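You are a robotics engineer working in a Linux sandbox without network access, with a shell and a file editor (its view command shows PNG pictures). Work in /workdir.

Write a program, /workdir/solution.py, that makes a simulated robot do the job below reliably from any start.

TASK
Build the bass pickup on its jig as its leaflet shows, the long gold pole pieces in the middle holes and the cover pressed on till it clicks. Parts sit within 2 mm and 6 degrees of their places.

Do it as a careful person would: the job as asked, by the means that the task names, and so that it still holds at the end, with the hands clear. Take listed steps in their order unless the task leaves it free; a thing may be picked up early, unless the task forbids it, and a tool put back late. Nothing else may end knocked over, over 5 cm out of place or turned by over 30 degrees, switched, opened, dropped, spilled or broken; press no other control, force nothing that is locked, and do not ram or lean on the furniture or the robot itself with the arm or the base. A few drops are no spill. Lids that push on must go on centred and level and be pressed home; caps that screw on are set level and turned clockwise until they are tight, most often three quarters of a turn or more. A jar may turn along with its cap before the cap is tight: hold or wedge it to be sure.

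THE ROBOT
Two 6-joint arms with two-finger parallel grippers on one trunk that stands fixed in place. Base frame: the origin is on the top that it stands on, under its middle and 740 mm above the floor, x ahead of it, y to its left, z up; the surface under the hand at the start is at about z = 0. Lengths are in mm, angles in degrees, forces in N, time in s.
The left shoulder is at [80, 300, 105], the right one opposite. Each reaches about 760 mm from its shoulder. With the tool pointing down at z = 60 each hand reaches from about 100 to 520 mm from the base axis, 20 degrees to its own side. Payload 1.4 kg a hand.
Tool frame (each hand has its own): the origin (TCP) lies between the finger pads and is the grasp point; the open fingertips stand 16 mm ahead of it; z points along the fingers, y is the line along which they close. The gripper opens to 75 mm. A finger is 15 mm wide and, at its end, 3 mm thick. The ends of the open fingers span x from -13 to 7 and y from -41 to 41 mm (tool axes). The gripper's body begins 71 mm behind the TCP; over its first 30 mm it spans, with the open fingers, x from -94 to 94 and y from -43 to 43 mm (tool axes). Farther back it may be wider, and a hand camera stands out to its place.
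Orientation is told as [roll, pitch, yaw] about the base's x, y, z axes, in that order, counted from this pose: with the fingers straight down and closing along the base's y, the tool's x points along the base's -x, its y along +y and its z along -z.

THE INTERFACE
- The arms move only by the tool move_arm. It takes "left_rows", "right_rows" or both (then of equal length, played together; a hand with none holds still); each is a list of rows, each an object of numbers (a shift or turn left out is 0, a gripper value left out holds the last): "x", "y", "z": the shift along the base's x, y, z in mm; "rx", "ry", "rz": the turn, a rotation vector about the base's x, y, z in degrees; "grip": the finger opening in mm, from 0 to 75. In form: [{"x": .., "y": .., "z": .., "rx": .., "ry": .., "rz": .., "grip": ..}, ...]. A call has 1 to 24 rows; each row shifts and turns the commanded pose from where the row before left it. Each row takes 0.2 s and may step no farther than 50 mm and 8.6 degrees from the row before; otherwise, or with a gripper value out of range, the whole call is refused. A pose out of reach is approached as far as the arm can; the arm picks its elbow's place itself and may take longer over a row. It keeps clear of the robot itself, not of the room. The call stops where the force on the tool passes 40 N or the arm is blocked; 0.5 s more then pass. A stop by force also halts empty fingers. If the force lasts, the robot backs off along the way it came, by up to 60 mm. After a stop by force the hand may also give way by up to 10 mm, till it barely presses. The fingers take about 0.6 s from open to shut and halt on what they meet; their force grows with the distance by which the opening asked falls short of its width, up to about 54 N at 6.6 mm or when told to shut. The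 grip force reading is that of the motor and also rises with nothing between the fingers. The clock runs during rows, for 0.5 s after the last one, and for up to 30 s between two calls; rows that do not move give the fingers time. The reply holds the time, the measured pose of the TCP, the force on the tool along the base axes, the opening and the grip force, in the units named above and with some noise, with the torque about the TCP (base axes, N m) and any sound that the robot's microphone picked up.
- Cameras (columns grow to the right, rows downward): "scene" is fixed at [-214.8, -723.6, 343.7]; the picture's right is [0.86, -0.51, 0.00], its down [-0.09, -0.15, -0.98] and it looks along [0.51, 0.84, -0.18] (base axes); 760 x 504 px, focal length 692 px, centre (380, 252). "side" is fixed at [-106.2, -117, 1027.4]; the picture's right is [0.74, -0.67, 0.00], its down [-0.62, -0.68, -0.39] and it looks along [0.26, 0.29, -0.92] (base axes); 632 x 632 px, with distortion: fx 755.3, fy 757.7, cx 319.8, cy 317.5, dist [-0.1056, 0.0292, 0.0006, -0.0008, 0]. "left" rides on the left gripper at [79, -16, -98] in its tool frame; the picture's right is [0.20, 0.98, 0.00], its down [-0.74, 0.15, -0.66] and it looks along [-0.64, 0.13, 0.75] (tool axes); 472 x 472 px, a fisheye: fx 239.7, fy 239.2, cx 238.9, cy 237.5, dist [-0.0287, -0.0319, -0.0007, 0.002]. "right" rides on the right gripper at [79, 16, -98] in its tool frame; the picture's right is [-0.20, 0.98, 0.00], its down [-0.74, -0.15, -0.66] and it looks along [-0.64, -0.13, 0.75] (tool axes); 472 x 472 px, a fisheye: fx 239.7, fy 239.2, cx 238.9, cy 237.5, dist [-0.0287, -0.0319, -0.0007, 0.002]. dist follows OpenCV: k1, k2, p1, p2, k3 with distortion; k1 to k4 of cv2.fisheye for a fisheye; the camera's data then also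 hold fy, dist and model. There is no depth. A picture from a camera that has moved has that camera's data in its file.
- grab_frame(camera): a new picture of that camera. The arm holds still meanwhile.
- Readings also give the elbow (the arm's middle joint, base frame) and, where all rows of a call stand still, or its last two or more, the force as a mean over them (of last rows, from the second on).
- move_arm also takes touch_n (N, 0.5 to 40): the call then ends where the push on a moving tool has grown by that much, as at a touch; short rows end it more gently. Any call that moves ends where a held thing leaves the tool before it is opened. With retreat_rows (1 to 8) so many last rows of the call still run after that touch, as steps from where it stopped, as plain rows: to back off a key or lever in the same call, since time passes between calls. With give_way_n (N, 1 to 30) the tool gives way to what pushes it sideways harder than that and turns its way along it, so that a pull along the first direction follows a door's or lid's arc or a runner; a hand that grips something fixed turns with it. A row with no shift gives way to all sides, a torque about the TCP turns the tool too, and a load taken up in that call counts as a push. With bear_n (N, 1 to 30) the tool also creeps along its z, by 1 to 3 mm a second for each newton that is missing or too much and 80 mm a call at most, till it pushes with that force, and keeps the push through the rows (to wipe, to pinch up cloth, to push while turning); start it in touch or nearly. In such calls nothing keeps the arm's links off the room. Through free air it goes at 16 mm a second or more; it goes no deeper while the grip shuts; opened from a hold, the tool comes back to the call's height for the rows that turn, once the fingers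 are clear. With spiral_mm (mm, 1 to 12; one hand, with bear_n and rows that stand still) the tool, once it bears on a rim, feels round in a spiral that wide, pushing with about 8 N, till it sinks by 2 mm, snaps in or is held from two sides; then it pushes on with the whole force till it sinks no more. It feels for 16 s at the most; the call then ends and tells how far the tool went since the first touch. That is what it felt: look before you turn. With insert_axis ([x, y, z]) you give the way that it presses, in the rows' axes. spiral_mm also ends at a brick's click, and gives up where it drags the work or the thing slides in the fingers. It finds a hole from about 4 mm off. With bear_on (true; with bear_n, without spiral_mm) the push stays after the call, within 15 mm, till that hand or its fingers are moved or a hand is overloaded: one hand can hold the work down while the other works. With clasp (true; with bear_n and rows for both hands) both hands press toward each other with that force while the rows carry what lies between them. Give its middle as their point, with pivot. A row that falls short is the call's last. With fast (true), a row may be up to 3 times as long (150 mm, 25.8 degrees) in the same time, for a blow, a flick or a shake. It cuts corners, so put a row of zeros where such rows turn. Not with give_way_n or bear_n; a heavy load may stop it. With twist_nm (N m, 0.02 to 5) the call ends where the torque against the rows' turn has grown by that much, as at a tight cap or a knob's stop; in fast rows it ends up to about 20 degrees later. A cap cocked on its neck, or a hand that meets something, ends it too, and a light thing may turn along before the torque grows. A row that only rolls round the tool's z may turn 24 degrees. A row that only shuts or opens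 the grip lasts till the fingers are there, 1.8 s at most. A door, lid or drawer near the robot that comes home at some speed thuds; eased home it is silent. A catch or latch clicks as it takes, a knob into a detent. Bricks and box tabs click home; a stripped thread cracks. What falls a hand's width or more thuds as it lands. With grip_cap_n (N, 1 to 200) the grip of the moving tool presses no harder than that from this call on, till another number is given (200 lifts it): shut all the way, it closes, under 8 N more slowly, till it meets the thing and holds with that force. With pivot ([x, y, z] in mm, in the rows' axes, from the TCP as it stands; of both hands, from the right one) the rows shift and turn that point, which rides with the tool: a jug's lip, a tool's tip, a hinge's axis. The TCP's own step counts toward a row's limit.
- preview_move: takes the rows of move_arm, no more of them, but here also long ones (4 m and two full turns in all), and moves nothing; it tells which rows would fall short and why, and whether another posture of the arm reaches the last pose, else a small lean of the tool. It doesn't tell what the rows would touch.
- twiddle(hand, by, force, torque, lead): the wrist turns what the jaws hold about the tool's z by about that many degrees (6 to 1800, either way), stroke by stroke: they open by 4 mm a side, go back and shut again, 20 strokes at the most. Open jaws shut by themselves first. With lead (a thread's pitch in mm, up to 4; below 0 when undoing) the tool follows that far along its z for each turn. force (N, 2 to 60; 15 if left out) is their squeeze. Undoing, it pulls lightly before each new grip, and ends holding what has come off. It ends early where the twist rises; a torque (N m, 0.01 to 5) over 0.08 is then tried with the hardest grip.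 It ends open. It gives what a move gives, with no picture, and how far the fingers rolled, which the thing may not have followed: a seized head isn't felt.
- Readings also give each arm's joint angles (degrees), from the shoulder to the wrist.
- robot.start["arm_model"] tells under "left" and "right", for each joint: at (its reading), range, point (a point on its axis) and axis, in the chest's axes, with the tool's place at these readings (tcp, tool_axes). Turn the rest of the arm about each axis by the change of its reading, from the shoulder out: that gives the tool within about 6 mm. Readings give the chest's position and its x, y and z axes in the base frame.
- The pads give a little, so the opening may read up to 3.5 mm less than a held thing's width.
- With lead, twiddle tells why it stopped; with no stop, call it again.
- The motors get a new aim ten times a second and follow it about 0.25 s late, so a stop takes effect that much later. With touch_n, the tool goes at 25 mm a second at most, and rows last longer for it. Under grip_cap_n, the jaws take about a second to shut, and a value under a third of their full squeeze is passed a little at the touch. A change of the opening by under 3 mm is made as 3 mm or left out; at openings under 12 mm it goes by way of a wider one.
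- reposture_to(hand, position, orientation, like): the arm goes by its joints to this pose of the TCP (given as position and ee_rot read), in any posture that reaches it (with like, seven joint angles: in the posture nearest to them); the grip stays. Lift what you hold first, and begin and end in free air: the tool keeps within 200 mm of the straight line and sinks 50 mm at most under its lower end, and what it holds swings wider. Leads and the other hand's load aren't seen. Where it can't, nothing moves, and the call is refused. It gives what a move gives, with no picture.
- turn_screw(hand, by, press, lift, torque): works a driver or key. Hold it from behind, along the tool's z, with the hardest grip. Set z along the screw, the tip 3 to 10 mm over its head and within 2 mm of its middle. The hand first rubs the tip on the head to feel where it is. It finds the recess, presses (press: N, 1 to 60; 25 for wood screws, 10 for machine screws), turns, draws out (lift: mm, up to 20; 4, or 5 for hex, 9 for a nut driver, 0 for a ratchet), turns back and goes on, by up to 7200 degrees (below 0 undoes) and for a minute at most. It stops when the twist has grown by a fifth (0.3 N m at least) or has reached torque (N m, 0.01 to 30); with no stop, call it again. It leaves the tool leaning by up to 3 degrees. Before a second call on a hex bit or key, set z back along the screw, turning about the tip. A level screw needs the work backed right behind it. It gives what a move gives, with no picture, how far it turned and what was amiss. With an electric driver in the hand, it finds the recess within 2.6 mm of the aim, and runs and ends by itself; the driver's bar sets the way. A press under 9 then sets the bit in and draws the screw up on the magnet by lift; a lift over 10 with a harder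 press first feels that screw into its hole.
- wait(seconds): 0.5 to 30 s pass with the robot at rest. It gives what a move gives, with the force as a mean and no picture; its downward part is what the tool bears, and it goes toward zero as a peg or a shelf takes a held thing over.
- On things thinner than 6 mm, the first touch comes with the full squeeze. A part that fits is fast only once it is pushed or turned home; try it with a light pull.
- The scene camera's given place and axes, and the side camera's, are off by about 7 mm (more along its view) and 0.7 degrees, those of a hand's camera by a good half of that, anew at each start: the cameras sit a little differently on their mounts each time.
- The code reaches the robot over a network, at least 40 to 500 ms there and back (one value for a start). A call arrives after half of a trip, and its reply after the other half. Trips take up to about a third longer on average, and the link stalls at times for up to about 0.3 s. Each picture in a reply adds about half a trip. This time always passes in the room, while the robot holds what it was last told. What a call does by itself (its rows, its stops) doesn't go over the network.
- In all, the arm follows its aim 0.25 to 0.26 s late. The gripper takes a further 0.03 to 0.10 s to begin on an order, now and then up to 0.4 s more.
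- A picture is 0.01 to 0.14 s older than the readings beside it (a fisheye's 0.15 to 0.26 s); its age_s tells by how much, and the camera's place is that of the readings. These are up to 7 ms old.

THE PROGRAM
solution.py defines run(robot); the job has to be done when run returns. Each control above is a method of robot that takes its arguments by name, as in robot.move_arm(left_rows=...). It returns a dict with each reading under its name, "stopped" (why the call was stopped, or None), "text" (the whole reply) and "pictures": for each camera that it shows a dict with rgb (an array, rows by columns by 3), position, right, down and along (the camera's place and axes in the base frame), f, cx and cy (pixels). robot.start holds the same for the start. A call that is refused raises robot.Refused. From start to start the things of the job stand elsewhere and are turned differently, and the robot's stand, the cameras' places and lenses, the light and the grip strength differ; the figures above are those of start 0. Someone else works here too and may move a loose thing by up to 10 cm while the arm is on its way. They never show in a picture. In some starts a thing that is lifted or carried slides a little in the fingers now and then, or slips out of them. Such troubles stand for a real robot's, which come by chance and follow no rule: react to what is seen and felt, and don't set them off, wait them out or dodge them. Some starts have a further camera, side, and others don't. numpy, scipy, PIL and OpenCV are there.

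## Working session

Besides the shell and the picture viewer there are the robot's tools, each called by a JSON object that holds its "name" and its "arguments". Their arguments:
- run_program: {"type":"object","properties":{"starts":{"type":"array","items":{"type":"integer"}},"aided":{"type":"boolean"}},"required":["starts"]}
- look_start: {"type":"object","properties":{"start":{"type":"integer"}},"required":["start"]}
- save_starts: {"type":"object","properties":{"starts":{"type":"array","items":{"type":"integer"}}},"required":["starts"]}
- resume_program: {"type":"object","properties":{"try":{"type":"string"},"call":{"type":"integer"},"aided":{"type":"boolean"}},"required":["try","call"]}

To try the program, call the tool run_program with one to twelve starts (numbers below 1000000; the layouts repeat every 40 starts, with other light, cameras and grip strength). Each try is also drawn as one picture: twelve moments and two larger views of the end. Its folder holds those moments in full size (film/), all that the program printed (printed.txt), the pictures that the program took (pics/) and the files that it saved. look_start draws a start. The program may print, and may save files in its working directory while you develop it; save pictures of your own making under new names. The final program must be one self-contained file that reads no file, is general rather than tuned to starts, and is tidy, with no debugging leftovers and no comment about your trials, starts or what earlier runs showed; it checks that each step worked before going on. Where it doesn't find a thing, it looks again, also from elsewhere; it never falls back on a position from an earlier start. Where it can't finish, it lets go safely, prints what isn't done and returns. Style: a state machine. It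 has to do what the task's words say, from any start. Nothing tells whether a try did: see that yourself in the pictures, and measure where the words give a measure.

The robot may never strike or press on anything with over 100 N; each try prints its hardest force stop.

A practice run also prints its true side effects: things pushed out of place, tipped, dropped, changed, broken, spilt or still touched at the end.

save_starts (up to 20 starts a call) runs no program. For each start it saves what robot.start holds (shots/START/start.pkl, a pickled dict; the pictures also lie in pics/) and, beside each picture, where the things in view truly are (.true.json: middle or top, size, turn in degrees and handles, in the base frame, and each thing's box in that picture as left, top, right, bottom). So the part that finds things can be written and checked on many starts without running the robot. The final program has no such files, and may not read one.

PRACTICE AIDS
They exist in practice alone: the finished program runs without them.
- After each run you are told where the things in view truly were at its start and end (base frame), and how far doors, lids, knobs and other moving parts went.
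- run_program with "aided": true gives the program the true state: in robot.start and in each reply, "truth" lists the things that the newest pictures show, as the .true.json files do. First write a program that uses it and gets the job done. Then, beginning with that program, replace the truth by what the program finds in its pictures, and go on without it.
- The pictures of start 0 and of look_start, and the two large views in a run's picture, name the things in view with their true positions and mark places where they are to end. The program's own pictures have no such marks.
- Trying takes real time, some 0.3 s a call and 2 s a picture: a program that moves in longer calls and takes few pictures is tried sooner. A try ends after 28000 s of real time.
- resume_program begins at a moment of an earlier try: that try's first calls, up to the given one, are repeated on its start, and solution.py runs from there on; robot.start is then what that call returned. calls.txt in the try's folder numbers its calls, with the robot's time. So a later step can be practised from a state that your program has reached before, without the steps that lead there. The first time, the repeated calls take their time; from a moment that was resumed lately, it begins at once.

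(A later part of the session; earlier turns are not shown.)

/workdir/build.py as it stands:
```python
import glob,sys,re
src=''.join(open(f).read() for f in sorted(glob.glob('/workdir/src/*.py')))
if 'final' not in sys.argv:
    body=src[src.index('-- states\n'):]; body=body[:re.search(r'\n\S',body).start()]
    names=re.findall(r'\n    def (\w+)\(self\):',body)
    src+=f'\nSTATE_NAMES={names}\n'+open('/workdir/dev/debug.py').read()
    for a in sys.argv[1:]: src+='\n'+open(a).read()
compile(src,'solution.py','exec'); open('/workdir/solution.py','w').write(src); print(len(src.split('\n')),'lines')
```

```bash
cd /workdir && cat src/c_vision.py src/d_kinematics.py src/e_arm.py
```

```text
# --------------------------------------------------------------------------------- vision

# Ranges of (log green/red, log green/blue, log green), each counted from the green table top.
COLOURS = {
    'cream': ((-0.37, -0.12), (-0.10, 0.20), (-0.1, 9)),
    'black': ((-0.42, -0.09), (-0.36, 0.02), (-9, -0.15)),
    'blue': ((-0.18, 9), (-9, -0.36), (-9, 9)),
    'wood': ((-0.60, -0.30), (0.08, 0.46), (-1.1, 9)),
    'brown': ((-0.95, -0.48), (-0.10, 0.32), (-1.4, 0.3)),
    'brass': ((-0.70, -0.08), (0.42, 9), (-1.2, 9)),
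    'table': ((-0.09, 0.09), (-0.11, 0.11), (-9, 9)),
}
DIRECTIONS = 8


class Sighting(namedtuple('Sighting', 'pose support colour seen doubt')):
    """A fitted pose; the shares of its edges found, of its colour matched and of it in view; its covariance."""

    @property
    def quality(self):
        return self.support * min(1, self.colour + 0.3) * min(1, self.seen + 0.5)


class View:
    """One fisheye picture, with the pose of the hand and of the camera in the room."""

    def __init__(self, picture, joints, hand, mount, opening, table_tone):
        self.image = picture['rgb'].astype(np.float32)
        self.focal = np.array([picture['f'], picture['fy']])
        self.centre = np.array([picture['cx'], picture['cy']])
        self.lens = picture['dist']
        self.joints, self.hand, self.mount = joints, hand, mount
        self.fingers = hand_solids(round(opening, 1))
        logs = np.log(cv2.GaussianBlur(self.image, (0, 0), 0.8) + 6)
        tone = np.dstack([logs[..., 1] - logs[..., 0], logs[..., 1] - logs[..., 2], logs[..., 1]])
        green = tone[:300][(tone[:300] > (0.04, 0.05, np.log(45))).all(2)]
        enough = table_tone is None or len(green) > 8000
        self.table_tone = np.median(green, axis=0) if enough else table_tone
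        self.tone = tone - self.table_tone
        self.cache = {}

    @property
    def camera(self):
        return self.hand @ self.mount

    @property
    def eye(self):
        return self.camera[:3, 3]

    def project(self, points):
        p = apply(inv(self.camera), points)
        radius = np.hypot(p[..., 0], p[..., 1]) + 1e-9
        angle = np.minimum(np.arctan2(radius, p[..., 2]), 1.4)
        bent = angle * np.polyval([*self.lens[::-1], 1], angle ** 2)
        return p[..., :2] * (bent / radius)[..., None] * self.focal + self.centre

    def shows(self, points, blockers=(), margin=1.5):
        """Which points lie in the picture, clear of the fingers and of the blocking solids."""
        pixels = self.project(points)
        inside = ((norm(pixels - self.centre, axis=1) < 240) & (pixels.min(1) > 3)
                  & (pixels.max(1) < len(self.image) - 4))
        solids = self.fingers.at(self.hand).solids + list(blockers)
        return inside & ~hidden(points, self.eye, solids, margin)

    def likeness(self, colour):
        """How well each pixel fits a colour, from 0 to 1."""
        if colour not in self.cache:
            low, high = np.array(COLOURS[colour], np.float32).T
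            inside = np.minimum(self.tone - low, high - self.tone) / np.float32([0.08, 0.1, 0.25])
            self.cache[colour] = np.clip(inside.min(2) + 0.5, 0, 1).astype(np.float32)
        return self.cache[colour]

    def matches(self, colour, points):
        return sample(self.likeness(colour), self.project(points)[None])[0]

    def edge_maps(self, blur):
        """How much of an edge lies at each pixel, for each direction of its normal."""
        if blur not in self.cache:
            if blur == 0:
                soft = np.sqrt(cv2.GaussianBlur(self.image, (0, 0), 1) + 10)
                gx, gy = (cv2.Sobel(soft, -1, *order, scale=1 / 8) for order in ((1, 0), (0, 1)))
                xx, xy, yy = (gx * gx).sum(2), (gx * gy).sum(2), (gy * gy).sum(2)
                scale = 1 / (xx + yy + 0.04)
                doubled = np.arange(DIRECTIONS) * 2 * np.pi / DIRECTIONS
                maps = [np.maximum(float(np.cos(a)) * (xx - yy) + float(np.sin(a)) * 2 * xy, 0) * scale
                        for a in doubled]
            else:
                maps = [cv2.GaussianBlur(m, (0, 0), blur) for m in self.edge_maps(0)]
            self.cache[blur] = np.array(maps)
        return self.cache[blur]

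    @cached_property
    def light(self):
        """The picture in linear light, where blur doesn't shift an edge."""
        return cv2.GaussianBlur(self.image ** 2, (0, 0), 0.6)

    def nearest_edges(self, pixels, normals, reach):
        """How far along its normal each pixel has a clear edge, and whether it has one."""
        steps = np.arange(-reach - 1, reach + 1.01, 0.5)
        across = normals[:, ::-1] * (-1, 1)
        profile = sum(sample(self.light, (pixels + side * across)[:, None] + steps[:, None] * normals[:, None],
                             cv2.INTER_CUBIC) for side in (-0.8, 0, 0.8)) / 3
        level = np.sqrt(np.abs(profile.mean(1, keepdims=True)) + 100)
        slope = norm((profile[:, 2:] - profile[:, :-2]) / (2 * level), axis=2)
        peak = (slope[:, 1:-1] >= slope[:, 2:]) & (slope[:, 1:-1] >= slope[:, :-2])
        merit = peak * np.sqrt(slope[:, 1:-1]) * np.exp(-0.7 * (steps[2:-2] / reach) ** 2)
        best, rows = merit.argmax(1) + 1, np.arange(len(pixels))
        before, top, after = (slope[rows, best + k] for k in (-1, 0, 1))
        offset = steps[best + 1] + 0.25 * (before - after) / np.minimum(before - 2 * top + after, -1e-6)
        clear = (merit.max(1) > 0) & (top > 1.5 + 0.026 * level.mean((1, 2)))
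        return np.where(clear, offset, 0), clear


def sample(image, pixels, how=cv2.INTER_LINEAR):
    pixels = np.asarray(pixels, np.float32)
    return cv2.remap(image, pixels[..., 0], pixels[..., 1], how)


def visible_parts(view, shape, pose, blockers):
    """The edges and spots of a shape that the camera sees, and their share of what faces it."""
    eye = apply(inv(pose), view.eye)
    edges = shape.outline(eye)
    edges = edges[~hidden(edges[:, :3], eye, shape.solids, -0.15)]
    shown = view.shows(apply(pose, edges[:, :3]), blockers)
    spots = [(colour, points[view.shows(apply(pose, points), blockers) & ~hidden(points, eye, shape.solids, -0.15)])
             for colour, points in shape.spots]
    return edges[shown], [s for s in spots if len(s[1])], shown.mean()


def image_edges(view, pose, edges):
    pixels = view.project(apply(pose, edges[:, :3]))
    tangents = unit(view.project(apply(pose, edges[:, :3] + 0.2 * edges[:, 3:])) - pixels)
    return pixels, tangents[:, ::-1] * (-1, 1)


def image_motion(view, pose, points):
    """The points' pixels, and how they move with each of the pose's six freedoms."""
    pixels = view.project(apply(pose, points))
    moved = [view.project(apply(pose @ twist(step), points)) for step in 0.01 * np.eye(6)]
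    return pixels, (np.stack(moved, axis=-1) - pixels[..., None]) / 0.01


def lock_on(view, shape, guess, scatter, blockers):
    """A coarse search around a guess: tries many poses and narrows in on the best."""
    chance, pose, prior, last = np.random.default_rng(0), guess, inv(scatter), len(view.image) - 1
    for _ in range(9):
        edges, spots, _ = visible_parts(view, shape, pose, blockers)
        if len(edges) < 12:
            break
        edges = edges[::1 + len(edges) // 150]
        normals = image_edges(view, pose, edges)[1]
        bins = np.rint(np.arctan2(normals[:, 1], normals[:, 0]) / np.pi * DIRECTIONS).astype(int) % DIRECTIONS
        pixels, motion = image_motion(view, pose, np.vstack([edges[:, :3]] + [s[1] for s in spots]))
        tries = chance.multivariate_normal(np.zeros(6), scatter, 900, method='cholesky')
        moves = (tries @ motion.reshape(-1, 6).T).reshape(len(tries), -1, 2)
        wander = moves.std(0).mean()
        if wander < 0.8:
            break
        u, v = np.clip(np.rint(pixels + moves), 0, last).astype(int).transpose(2, 0, 1)
        maps = view.edge_maps(3 if wander > 6 else 1.5 if wander > 2.5 else 0)
        merit = maps[bins, v[:, :len(edges)], u[:, :len(edges)]].mean(1)
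        first = len(edges)
        for colour, points in spots:
            own = slice(first, first + len(points))
            merit += 0.25 * view.likeness(colour)[v[:, own], u[:, own]].sum(1) / (u.shape[1] - len(edges))
            first += len(points)
        strayed = untwist(inv(guess) @ pose) + tries
        merit -= 0.003 * (strayed @ prior * strayed).sum(1)
        best = tries[np.argsort(-merit)[:25]]
        pose, scatter = pose @ twist(best.mean(0)), 0.9 * np.cov(best.T) + 0.1 * scatter
    return pose


def fit(view, shape, guess, spread, blockers=(), depth=0.0):
    """Fits a shape's edges to the picture.

    `spread` tells how unsure the guess is in its six freedoms, `depth` how much more along the sight line.
    """
    along = np.r_[depth * unit(apply(inv(guess), view.eye)), 0, 0, 0]
    scatter = np.diag(np.square(spread)) + np.outer(along, along)
    pose, prior = lock_on(view, shape, guess, scatter, blockers), inv(scatter)
    for reach in (3, 2.5, 2, 1.5):
        edges, spots, seen = visible_parts(view, shape, pose, blockers)
        if len(edges) < 12:
            return Sighting(guess, 0, 0, 0, scatter)
        pixels, normals = image_edges(view, pose, edges)
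        offsets, clear = view.nearest_edges(pixels, normals, reach)
        gaps = pixels[None] - pixels[:, None]
        beside = np.abs((gaps * normals[:, None]).sum(2))
        crowded = ((beside > 0.8) & (beside < 3) & (norm(gaps, axis=2) < 4.5)
                   & (np.abs(normals @ normals.T) > 0.96)).any(1)
        trust = np.where(crowded, 0.2, 1.0)
        rates = (image_motion(view, pose, edges[:, :3])[1] * normals[..., None]).sum(1)
        strayed, step = untwist(inv(guess) @ pose), np.zeros(6)
        for _ in range(5):
            weights = trust * clear / (1 + ((offsets - rates @ step) / (reach / 4)) ** 2)
            doubt = inv(rates.T @ (rates * weights[:, None]) + prior)
            step = doubt @ (rates.T @ (weights * offsets) - prior @ strayed)
        pose = pose @ twist(step)
    support = np.average(clear & (np.abs(offsets - rates @ step) < 0.7), weights=trust)
    matches = [view.matches(colour, apply(pose, points)) for colour, points in spots]
    return Sighting(pose, support, np.concatenate(matches).mean() if matches else 1.0, seen, doubt)


MAP_STEP, MAP_TURNS = 2.5, range(0, 180, 9)


@lru_cache(None)
def templates(name):
    """A thing's top face from above at each turn: plus inside, minus in a band around it."""
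    kind, result = KINDS[name], []
    half = int((np.hypot(*kind.size) / 2 + 9) / MAP_STEP)
    for yaw in MAP_TURNS:
        masks = []
        for grow in (-2, 4, 16):
            polygon = rounded(kind.size[0] + grow, kind.size[1] + grow, max(0, kind.corner + grow / 2))
            polygon = polygon @ turn('z', yaw)[:2, :2].T / MAP_STEP + half - 0.5 / 16
            mask = np.zeros((2 * half + 1, 2 * half + 1), np.float32)
            masks.append(cv2.fillConvexPoly(mask, np.rint(polygon * 16).astype(np.int32), 1, shift=4))
        band = masks[2] - masks[1]
        result.append(masks[0] / masks[0].sum() - band / band.sum())
    return result


def candidates(view, name, count=3):
    """Level poses at which the colour of a thing forms its outline on the table."""
    kind, axis = KINDS[name], np.arange(-380, 380, MAP_STEP)
    middle = view.eye[:2] + 120 * view.camera[:2, 2]
    x, y = np.meshgrid(axis + middle[0], axis + middle[1])
    points = np.dstack([x, y, np.full_like(x, kind.face)])
    coarse = points[::2, ::2]
    shown = view.shows(coarse.reshape(-1, 3)).reshape(coarse.shape[:2]).repeat(2, 0).repeat(2, 1)
    shown &= norm(points[..., :2] - view.eye[:2], axis=2) < 2.4 * view.eye[2]
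    evidence = np.where(shown, sample(view.likeness(kind.colour), view.project(points)), 0.2)
    scores = np.array([cv2.filter2D(evidence.astype(np.float32), -1, t) for t in templates(name)])
    best, found = scores.max(0), []
    while len(found) < count and best.max() > 0.25:
        at = np.unravel_index(best.argmax(), best.shape)
        found.append(shift(x[at], y[at]) @ turn('z', MAP_TURNS[scores[:, at[0], at[1]].argmax()]))
        best[np.hypot(x - x[at], y - y[at]) < 35] = 0
    return found


# ----------------------------------------------------------------------------- kinematics

ARM_BASE = np.array([60.0, 300.0, 105.0])
UPPER_ARM, FOREARM, WRIST_LINK, TOOL = 264.0, (-60.0, 0, 245.0), 74.0, (44.0, 0, 166.3)
LOWEST = np.array([-148, -88, 2, -88, 2, -118.0])
HIGHEST = np.array([173, 118, 175, 88, 178, 118.0])
REACH = 580.0
TOOL_DOWN = turn('y', 180)


def forward(q):
    return (shift(*ARM_BASE) @ turn('z', -q[0]) @ shift(20) @ turn('y', q[1]) @ shift(z=UPPER_ARM)
            @ turn('y', q[2]) @ shift(*FOREARM) @ turn('y', q[3]) @ shift(z=WRIST_LINK)
            @ turn('x', 90 - q[4]) @ turn('z', -q[5]) @ shift(*TOOL))


def polar(q):
    """The joints with the forearm's reach and height and the tool's pitch in place of joints 2 to 4."""
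    reach, _, height = apply(turn('y', q[1]) @ shift(z=UPPER_ARM) @ turn('y', q[2]), FOREARM)
    return np.array([q[0], reach, height, q[1] + q[2] + q[3], q[4], q[5]])


def bend(reach, height):
    """Shoulder and elbow angles that bring the forearm's end to a place in the arm's plane."""
    length = norm(FOREARM)
    elbow = np.arccos(np.clip((reach ** 2 + height ** 2 - UPPER_ARM ** 2 - length ** 2)
                              / (2 * UPPER_ARM * length), -1, 1))
    shoulder = np.arctan2(reach, height) - np.arctan2(length * np.sin(elbow), UPPER_ARM + length * np.cos(elbow))
    return np.degrees([shoulder, elbow + np.arctan2(-FOREARM[0], FOREARM[2])])


def inverse(pose):
    wrist = apply(pose, np.negative(TOOL)) - ARM_BASE
    heading = np.degrees(np.arctan2(wrist[1], wrist[0]))
    heading -= 360 * (heading > 167)
    pitch, roll, spin = Rotation.from_matrix((turn('z', -heading) @ pose)[:3, :3]).as_euler('YXZ', degrees=True)
    pitch %= 360
    shoulder, elbow = bend(np.hypot(*wrist[:2]) - 20 - WRIST_LINK * np.sin(np.radians(pitch)),
                           wrist[2] - WRIST_LINK * np.cos(np.radians(pitch)))
    return np.array([-heading, shoulder, elbow, pitch - shoulder - elbow, 90 - roll, -spin])


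def joint_room(q):
    """Degrees left to the nearest joint limit, counting a nearly straight elbow as one."""
    return min((q - LOWEST).min(), (HIGHEST - q).min(), q[2] - 20)


# ------------------------------------------------------------------------------------ arm


class Blocked(Exception):
    """A move ended early."""


def rows_through(poses):
    changes = [np.r_[(b - a)[:3, 3], untwist(b @ inv(a))[3:]] for a, b in zip(poses, poses[1:])]
    return [dict(zip(('x', 'y', 'z', 'rx', 'ry', 'rz'), change.tolist())) for change in changes]


class Arm:
    """The left arm, driven by its joints.

    Each joint trails its command by its friction. Fine moves therefore always arrive at a steady
    pace from the side on which a descent runs. Each such arrival also tells where the command stands.
    """

    WAY = np.array([1, 1, 1, -1, 1, 1.0])
    LIFTING = np.array([0, 1, 1, 1, 0, 0], bool)

    def __init__(self, robot):
        self.robot, self.clicks = robot, 0
        self.read(robot.start)
        self.command, self.arrivals = self.joints, 0

    def read(self, reply):
        turned = Rotation.from_euler('xyz', reply['left_ee_rot'], degrees=True).as_matrix()
        self.joints = inverse(frame(reply['left_position'], turned) @ TOOL_DOWN)
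        self.opening, self.support = max(0.0, reply['left_grip_width']), reply['left_force'][2]

    def friction(self, joints):
        return self.WAY * (0.4, 0.1 + 0.004 * polar(joints)[1], 1.0, 1.2, 1.17, 0.8)

    def can_reach(self, *postures):
        """Whether the robot lets the arm go straight through these joint angles."""
        poses = [forward(joints) for joints in (self.command, *postures)]
        return 'fall short' not in self.robot.preview_move(left_rows=rows_through(poses))['text']

    def send(self, rows):
        """Runs rows; tells whether all of them were in reach."""
        reply = self.robot.move_arm(left_rows=rows)
        self.read(reply)
        self.clicks += bool(re.search(r'heard:.*(snap|click)', reply['text']))
        if reply['stopped']:
            self.command, self.arrivals = self.joints, 0
            raise Blocked(reply['stopped'])
        return 'out of reach' not in reply['text']

    def follow(self, legs, rest=1, grip=None):
        """Runs the command through legs, each a set of joint angles and the longest step toward it."""
        rows, start = [], self.command
        for goal, step in legs:
            goal = np.clip(goal, LOWEST + 0.3, HIGHEST - 0.3)
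            marks = [forward(start + t * (goal - start)) for t in np.linspace(0, 1, 6)]
            sizes = np.array([norm(untwist(inv(a) @ b).reshape(2, 3), axis=1) for a, b in zip(marks, marks[1:])])
            count = max(1, int(np.ceil(5 * (sizes / (step, 7.5)).max())))
            rows += rows_through([forward(start + t * (goal - start)) for t in np.linspace(0, 1, count + 1)])
            start = goal
        rows += [{'x': 0} for _ in range(rest)]
        if grip is not None:
            rows[0]['grip'] = float(grip)
        reached = [self.send(rows[first:first + 24]) for first in range(0, len(rows), 24)]
        self.command = start if all(reached) else self.joints

    def grip(self, opening):
        self.send([{'grip': float(opening)}, {'x': 0}])

    def arrive(self, joints, via=(), grip=None):
        """Comes to rest at these joint angles, from a little above, ready to descend."""
        goal = joints + self.friction(joints)
        back = goal - 2 * self.friction(joints) - 0.9 * self.WAY
        self.follow([*via, (back, 16), (back, 16), (goal, 4)], rest=2, grip=grip)
        self.arrivals = 1 if via else self.arrivals + 1
        self.command = goal + (self.joints - joints) / np.clip(self.arrivals - 1, 1, 2.5)

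    def descend(self, change, step=3.0):
        """Goes on from an arrival by a change of the joints, without turning any of them back."""
        self.follow([(self.command + change, step)], rest=2)

    def ascend(self, change, step):
        """Rises by a change of the joints, first taking up the slack of those that lift."""
        start = np.where(self.LIFTING, self.joints - self.friction(self.joints), self.command)
        self.follow([(start, 15), (start + change, step)])

    def route(self, goal):
        """Legs to other joint angles: nearly straight, but around the arm's own base."""
        first, last, legs = polar(self.joints), polar(goal), []
        sweep = np.radians(np.clip(abs(last[0] - first[0]), 1, 170))
        for t in np.linspace(0, 1, 3 + int(sweep * 5))[1:-1]:
            base, reach, height, pitch, roll, spin = first + t * (last - first)
            chord = np.sin(sweep) / (np.sin((1 - t) * sweep) / first[1] + np.sin(t * sweep) / last[1])
            shoulder, elbow = bend(max(chord, min(reach, 165)), height)
            legs.append((np.array([base, shoulder, elbow, min(pitch - shoulder - elbow, 86), roll, spin]), 40))
        return legs
```

```bash
cd /workdir && cat src/f_sight.py src/g_plan.py; cat dev/debug.py; cat lg.sh
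```

```text
# ----------------------------------------------------------------------------- perception

Memory = namedtuple('Memory', 'joints from_hand merit')


def lies_flat(pose):
    return abs(pose[2, 3]) < 7 and tilt_of(pose) < 4.5


def on_table(pose):
    return shift(z=-pose[2, 3]) @ levelled(pose)


def table_around(view, name, pose):
    """The share of bare table top around a thing."""
    length, width = KINDS[name].size
    ring = apply(levelled(pose), np.c_[rounded(length + 70, width + 70, width / 2 + 35), np.zeros(16)])
    return np.average(view.matches('table', ring), weights=view.shows(ring) + 1e-6)


def tones_at(view, points):
    return sample(view.tone, view.project(points)[None])[0]


def read_rack(view, rack):
    """The metal of each pole in the full rack; empty unless just four of them show a golden side."""
    skin = np.vstack([arc(0, 0, z, 4)[:, :3] for z in (14, 18, 22, 26)])
    skins = [apply(rack, skin + (x, y, 0)) for x, y in RACK_SLOTS]
    metals = ['gold' if tones_at(view, points)[:, 1].max() > 0.62 else 'silver' for points in skins]
    return metals if metals.count('gold') == 4 and view.shows(np.vstack(skins)).all() else []


def pole_rise(view, top):
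    """How far a pole's top stands above the point `top`; None if the copper wall of the empty hole shows."""
    if tones_at(view, top + np.c_[grid((-2, 0, 2), (-2, 0, 2)), np.zeros(9)])[:, 0].min() < -0.75:
        return None
    rises = np.arange(-3, 10, 0.25)
    tones = tones_at(view, top + 3.2 * unit((top - view.eye) * (1, 1, 0)) + rises[:, None] * (0, 0, 1))
    return rises[np.argmax(norm(tones - tones[0], axis=1) > 0.08)]


class Sight:
    """Takes pictures, remembers where things were seen, and learns the arm's errors from them.

    A Kalman filter holds the offsets of the six joints and the jig's place (x, y, yaw). It is
    fed by things that lie flat on the table and by the jig, which is screwed down.
    """

    def __init__(self, robot, arm):
        self.robot, self.arm = robot, arm
        self.mount, self.view, self.seen, self.mistaken = None, None, {}, []
        self.perched = {'baseplate'}  # the things that may lie on others
        self.state = np.zeros(9)
        self.doubt = np.diag(np.square([0.01, 0.7, 0.7, 3, 3, 3, 300, 300, 90]))

    def hand_at(self, joints):
        return forward(joints + self.state[:6])

    def joints_for(self, hand):
        return inverse(hand) - self.state[:6]

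    @property
    def hand(self):
        return self.hand_at(self.arm.joints)

    def as_seen(self, name):
        return self.hand_at(self.seen[name].joints) @ self.seen[name].from_hand

    def where(self, name):
        if name == 'jig':
            return shift(*self.state[6:8]) @ turn('z', self.state[8])
        pose = self.as_seen(name)
        return on_table(pose) if lies_flat(pose) else pose

    def look(self):
        picture = self.robot.grab_frame(camera='left')['pictures']['left']
        if self.mount is None:
            axes = Rotation.from_matrix(np.array([picture['right'], picture['down'], picture['along']]).T)
            self.mount = inv(forward(self.arm.joints)) @ frame(picture['position'], axes.as_matrix())
        table_tone = self.view.table_tone if self.view else None
        self.view = View(picture, self.arm.joints, self.hand, self.mount, self.arm.opening, table_tone)
        return self.view

    def calibrate_mount(self):
        """Finds where the camera truly sits on the hand, from the outline of the open fingers."""
        view = self.look()
        view.fingers = Shape()
        found = fit(view, OPEN_FINGERS, view.hand, (4, 3.5, 5, 0.3, 0.3, 0.3))
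        if found.support > 0.75:
            self.mount = inv(found.pose) @ view.camera
        return found.support > 0.75

    def learn(self, view, found, is_jig):
        """Corrects the joint offsets, and the view with them, by a thing that stands on the table."""
        from_hand, rows = inv(view.hand) @ found.pose, [0, 1, 2, 3, 4, 5] if is_jig else [2, 3, 4]

        def mismatch(state):
            pose = forward(view.joints + state[:6]) @ from_hand
            ideal = shift(*state[6:8]) @ turn('z', state[8]) if is_jig else on_table(pose)
            return untwist(inv(nearest_half_turn(ideal, pose)) @ pose)[rows]

        self.doubt += np.diag(np.square([0.02, 0.08, 0.08, 0.15, 0.1, 0.1, 0, 0, 0]))
        noise = (4 * found.doubt + np.diag(np.square([1.5, 1.5, 0.7, 0.3, 0.3, 0.4])))[np.ix_(rows, rows)]
        error = mismatch(self.state)
        rates = np.array([mismatch(self.state + step) - error for step in 0.01 * np.eye(9)]).T / 0.01
        surprise = inv(rates @ self.doubt @ rates.T + noise)
        if error @ surprise @ error < 40:
            gain = self.doubt @ rates.T @ surprise
            self.state -= gain @ error
            self.doubt -= gain @ rates @ self.doubt
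        view.hand = self.hand_at(view.joints)

    def note(self, name, view, found):
        """Remembers a sighting and learns from it; gives its pose in the corrected view."""
        if name in self.seen:
            found = found._replace(pose=nearest_half_turn(found.pose, self.where(name)))
        elif name == 'jig':
            found = found._replace(pose=nearest_half_turn(found.pose, turn('z', -90)))
            self.state[6:] = *found.pose[:2, 3], yaw_of(found.pose)
        self.seen[name] = Memory(view.joints, inv(view.hand) @ found.pose, self.merit(view, found))
        if name == 'jig' or (lies_flat(found.pose) and self.seen[name].merit > 0.45):
            self.learn(view, found, name == 'jig')
        return self.as_seen(name)

    def expect(self, name, pose):
        """Remembers where a thing has fallen from the hand."""
        self.seen[name] = Memory(self.arm.joints, inv(self.hand) @ on_table(pose), 0)
        self.perched.add(name)

    def forget(self, name):
        self.mistaken.append((name, self.where(name)[:2, 3]))
        del self.seen[name]

    @staticmethod
    def merit(view, found):
        return found.support - norm(found.pose[:3, 3] - view.eye) / 1000

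    def detect(self, view, name, shape):
        """Searches a whole picture for a thing; the best sighting that could be it, or None."""
        lean, sightings = 1.5 + np.sqrt(self.doubt[3, 3] + self.doubt[4, 4]), []
        for guess in candidates(view, name):
            depth = norm(guess[:3, 3] - view.eye) ** 2 / view.eye[2] * np.radians(lean) / 2
            if name in self.seen:
                guess = nearest_half_turn(guess, self.where(name))
            if name in self.perched:
                starts = [guess @ shift(z=11.5) @ turn(axis, angle)
                          for axis, angle in (('x', 0), ('x', 20), ('x', -20), ('y', 14), ('y', -14))]
                sightings += [fit(view, shape, start, (5, 4, 2, 7, 6, 5), depth=depth + 15) for start in starts]
            else:
                sightings.append(fit(view, shape, guess, (5, 5, 2, lean, lean, 5), depth=depth))
        return max((s for s in sightings if self.plausible(view, name, s, lean)), key=lambda s: s.quality, default=None)

    def plausible(self, view, name, found, lean):
        place, perched = found.pose[:3, 3], name in self.perched
        distance = norm(place - view.eye)
        height = place[2] - (np.clip(place[2], 0, 55) if perched else 0)
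        if name != 'jig' and 'jig' in self.seen and norm(place[:2] - self.state[6:8]) < 45:
            return perched and found.quality > 0.7 and found.colour > 0.55 and distance < 250 and height < 5
        if self.merit(view, found) < 0.55 and any(name == n and norm(place[:2] - p) < 35 for n, p in self.mistaken):
            return False
        return (found.quality > 0.62 and found.colour > 0.55 and distance < 420
                and norm(place[:2] - ARM_BASE[:2]) < REACH and table_around(view, name, found.pose) > 0.15
                and abs(height) < 4 + 1.5 * distance * np.radians(lean)
                and tilt_of(found.pose) < 3 * lean + (32 if perched else 4))

    def scan(self, view, shapes):
        """Looks for things in a picture and notes those that it shows better than before."""
        for name, shape in shapes.items():
            found = self.detect(view, name, shape)
            if found and name in self.seen:
                elsewhere = norm((found.pose - self.where(name))[:2, 3]) > 45
                if self.merit(view, found) < self.seen[name].merit - (0 if elsewhere else 0.15):
                    continue
                if elsewhere:
                    del self.seen[name]
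            if found:
                self.note(name, view, found)


# ------------------------------------------------------------------------------- planning

# A part's length between its pins and its width; the heights of the fingertips and of its top
# over its foot; where along it, and how far rolled about it, the fingers may take it.
Part = namedtuple('Part', 'shape length width tips top offsets rolls')
COIL_GRASPS = range(-30, 31, 10), range(-24, 25, 8)
PARTS = {
    'baseplate': Part(KINDS['baseplate'].shape, 112, 54, -4.5, PLATE_THICKNESS, range(-24, 25, 8), [0]),
    'cream coil': Part(KINDS['cream coil'].shape, 79, 23, 8.5, COIL_HEIGHT, *COIL_GRASPS),
    'black coil': Part(KINDS['black coil'].shape, 79, 23, 9.5, COIL_HEIGHT, *COIL_GRASPS),
    'silver pole': Part(pole_shape('silver'), 0, 9.5, 12.5, POLE_LENGTH['silver'], [0], [0]),
    'gold pole': Part(pole_shape('gold'), 0, 9.5, 14.5, POLE_LENGTH['gold'], [0], [0]),
    'cover': Part(COVER, 90, 52, 9, COVER_HEIGHT, range(-20, 21, 10), [0]),
}

# A way to carry a part: its turn where it lies, the hand in its frame, its turn on its seat.
Plan = namedtuple('Plan', 'cost closeness source_turn grasp seat_turn')

# A part's seat on an earlier step's part (or the jig); the heights above the seat at which it
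# first meets something, under which it is surely guided, and to which the hand brings it.
Step = namedtuple('Step', 'part base seat meets engaged release')
STEPS = ([Step('baseplate', None, shift(z=JIG_HEIGHT), 6.5, 2.5, 0),
          Step('cream coil', 0, shift(0, ROW, PLATE_THICKNESS), 12, 7, 0),
          Step('black coil', 0, shift(0, -ROW, PLATE_THICKNESS), 12, 9, 6)]
         + [Step('silver pole', coil, shift(x), 16, 11, 5) for coil in (1, 2) for x in (HOLES[0], HOLES[3])]
         + [Step('gold pole', coil, shift(x), 16, 11, 5) for coil in (1, 2) for x in (HOLES[1], HOLES[2])]
         + [Step('cover', 0, shift(z=PLATE_THICKNESS), 17, 3.5, 0)])

MAST = hull([(x + back, y, z) for back, z, radius in ((0, 0, 48), (0, 60, 40), (-200, 500, 30))
             for x, y in rounded(2 * radius, 2 * radius, radius)])
PEDESTAL = prism(rounded(90, 90, 45) + ARM_BASE[:2], 0, 150)
TIP_MIDDLE = np.array([2, 0, FINGER_TIP])
FINGER_SKIN = np.array([(x, y, z) for z, back, thick in ((16, -4, 3), (5, -15, 5), (-10, -30, 8), (-30, -50, 17),
                                                         (-50, -70, 26), (-71, -94, 26))
                        for x, y in ((7.5, 0), (7.5, thick), (back / 2, thick * 0.7), (back, 0), (back, 4))])
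BODY_SKIN = np.array(grid((-94, -40, 15), (-50, 50)) + grid((60, 100), (-40, 10)))
BODY_SKIN = np.array([(x, y, z) for x, y in BODY_SKIN for z in (-75, -120)], float)


def hold(x, z, yaw, lean, roll=0):
    """The hand in a part's frame: fingertips at (x, 0, z), leaning `lean` away from the camera's side."""
    return (shift(x, 0, z + 5.75 * abs(np.sin(np.radians(lean)))) @ turn('z', yaw) @ turn('x', roll) @ TOOL_DOWN
            @ turn('y', -lean) @ shift(*-TIP_MIDDLE))


def over_low_edge(pose, width):
    """The change of a grasp on a leaning plate, whose lower finger will be stopped by the table.

    That finger stays close to its edge, and the other one reaches deeper.
    """
    roll = np.degrees(np.arcsin(pose[2, 1]))
    edge = shift(y=-np.sign(roll) * width / 2)
    return edge @ turn('x', -roll / 5) @ inv(edge) @ shift(y=roll / 7)


def centred(held):
    """A part's pose in the hand, squared up between the flat pads, with its y along theirs."""
    axis = unit(held[:3, 2] * (1, 0, 1))
    return frame(held[:3, 3] * (1, 0, 1), np.array([np.cross((0, 1, 0), axis), (0, 1, 0), axis]).T)


def leaflet_behind(x):
    """The room that the leaflet, which leans back, could take behind something that reaches to x."""
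    return hull([(max(x + 15, 380) + back + 0.57 * z, y, z) for back in (0, 300) for y in (-100, 800) for z in (0, 270)])


def hand_skin(hand, opening):
    return apply(hand, np.vstack(both_fingers(FINGER_SKIN, opening) + [BODY_SKIN]))


def crowding(skin, near, far):
    """How bad it is that the hand comes close to the table, to `near` solids or to roughly known `far` ones."""
    gap = min(-depth_in(skin, near).max(), -depth_in(skin, far).max() - 8, skin[-len(BODY_SKIN):, 2].min() - 8)
    return 3 * max(0, 3 - gap) + 0.1 * max(0, 12 - gap)


def strain(joints):
    """How bad it is that the joints come close to their limits."""
    room = joint_room(joints)
    return 30 * max(0, 3 - room) + 0.1 * max(0, 12 - room) + abs(joints[5]) / 100


def within_reach(hand, joints_for):
    """Joint angles for a pose, with the tool leaning outward as much as the reach demands."""
    heading = np.degrees(np.arctan2(*(hand[:2, 3] - ARM_BASE[:2])[::-1]))
    pivot = shift(*hand[:3, 3]) @ turn('z', heading)
    options = [joints_for(pivot @ turn('y', -lean) @ inv(pivot) @ hand) for lean in range(0, 60, 3)]
    return next((q for q in options if joint_room(q) > 3), max(options, key=joint_room))


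def viewpoint(target, spin, height):
    """A hand pose over a point, or beside it where the arm's base is in the way, for a look at it."""
    x, y = target[:2] - ARM_BASE[:2]
    heading = np.clip((np.degrees(np.arctan2(y, x)) + 190) % 360 - 190, -160, 135)
    return shift(*ARM_BASE[:2]) @ turn('z', heading) @ hold(max(np.hypot(x, y), 175), height, spin, 5)




# ---- development hooks
import pickle, sys, time, traceback
np.set_printoptions(precision=2, suppress=True, linewidth=200, floatmode='fixed', sign=' ')
LOG, CALLS, OUT = [], [0], open('log.txt', 'w')
def dbg(*a): print(*a, file=OUT); OUT.flush()
def _show(T): return np.r_[T[:3, 3], Rotation.from_matrix(T[:3, :3]).as_euler('xyz', degrees=True)]
class Spy:
    def __init__(s, r): s.r = r; s.start = r.start; s.Refused = r.Refused; s.t = 0
    def __getattr__(s, n):
        def call(**k):
            o = getattr(s.r, n)(**k); CALLS[0] += 1; s.t = o.get('time_s', s.t)
            if n not in ('grab_frame', 'preview_move'):
                extra = [l for l in o['text'].split('\n') if not l.startswith(('left_', 'right_', 'chest', 'time_s', 'left joints', 'right joints', 'left_joint', 'right_joint'))]
                dbg('   #%d t%.0f %s n%d %s' % (CALLS[0], s.t, n[:4], len(k.get('left_rows', ())), {a: b for a, b in k.items() if 'rows' not in a or a == 'retreat_rows'} or ''), o['left_position'], 'F', o['left_force'], 'g', o['left_grip_width'], o['left_gripper_force'], o['stopped'] or '', ' | '.join(extra)[:300])
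                if 'truth' in o: LOG.append(('truth', CALLS[0], o['truth']))
            elif n == 'preview_move': dbg('   #%d preview' % CALLS[0], o['text'][:100])
            elif 'truth' in o: LOG.append(('truth', CALLS[0], o['truth']))
            return o
        return call
_look = Sight.look
def look(self):
    v = _look(self); v.number = CALLS[0]
    LOG.append(('view', v.number, v.joints, v.hand, v.mount, self.arm.opening, v.table_tone)); return v
Sight.look = look
_fit, DEPTH = fit, [0]
def fit(view, shape, guess, spread, blockers=(), depth=0.0):
    r = _fit(view, shape, guess, spread, blockers, depth); who = sys._getframe(1).f_code.co_name
    if who != 'detect':
        LOG.append(('fit', view.number, who, view.hand, view.mount, shape.__dict__, guess, spread, list(blockers), depth, tuple(r)))
        dbg('     fit@%d %s d' % (view.number, who), untwist(inv(guess) @ r.pose), 'sup %.2f col %.2f seen %.2f' % tuple(r[1:4]))
    return r
_detect = Sight.detect
def detect(self, view, name, *a, **k):
    r = _detect(self, view, name, *a, **k)
    if r: dbg('     detect@%d %s' % (view.number, name), _show(r.pose), 'sup %.2f col %.2f seen %.2f d%d' % (*r[1:4], norm(r.pose[:3, 3] - view.eye)))
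    return r
Sight.detect = detect
_arrive = Arm.arrive
def arrive(self, joints, *a, **k):
    try: _arrive(self, joints, *a, **k)
    finally: dbg('     arrive q', joints.round(), 'miss', self.joints - joints)
Arm.arrive = arrive
def _tracer(frame_, event, arg):
    if frame_.f_code.co_filename != run.__code__.co_filename or not frame_.f_code.co_qualname.startswith('Job.') or '<' in frame_.f_code.co_qualname: return None
    last = {}
    def local(f, ev, a):
        for k in ('error', 'best', 'level', 'verdict'):
            v = f.f_locals.get(k)
            if v is not None and last.get(k) is not v and (k != 'best' or ev == 'return'):
                last[k] = v; dbg('    >%s %s' % (f.f_code.co_name, k), v if k != 'best' else (round(float(v[0]), 1), _show(v[1])))
        return local
    return local
def _state(name):
    f = getattr(Job, name)
    def g(self):
        dbg('STATE', name, len(self.built), 'off', self.sight.state[:6]); return f(self)
    g.__name__ = name; setattr(Job, name, g)
import inspect as _inspect
_src = _inspect.getsource(Job) if False else None
_retry = Job.retry
def retry(self, state, trouble):
    dbg('RETRY', len(self.built), trouble); RET.append('%d:%s' % (len(self.built), trouble[4:60])); return _retry(self, state, trouble)
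Job.retry = retry; RET = []
for _n in STATE_NAMES: _state(_n)
def run(robot):
    spy = Spy(robot); job = Job(spy); t0 = time.time()
    if 'hook' in globals(): hook(job, spy)
    sys.settrace(_tracer)
    try: job.run()
    except Exception: dbg(traceback.format_exc()); print(traceback.format_exc()[-400:])
    finally:
        sys.settrace(None); pickle.dump(LOG, open('log.pkl', 'wb')); print('built', len(job.built), 'calls', CALLS[0], 'sim %.0f real %.0f' % (spy.t, time.time() - t0), 'click', job.arm.clicks, RET[:6])
#!/bin/bash
# lg.sh run from to [pattern] : compact log between call numbers
awk -v a=$2 -v b=$3 '/^   #/{n=substr($1,2)+0} /@[0-9]+/{match($0,/@[0-9]+/); n=substr($0,RSTART+1,RLENGTH-1)+0} n>=a&&n<=b' runs/*$1/log.txt | sed -E 's/ off \[.*//; s/ +/ /g; s/\[ /[/g; s/ lag \[.*//; s/\.00//g' | grep -E "${4:-.}" | cut -c1-170
```

```bash
cd /workdir && python build.py
```

```text
1436 lines
```

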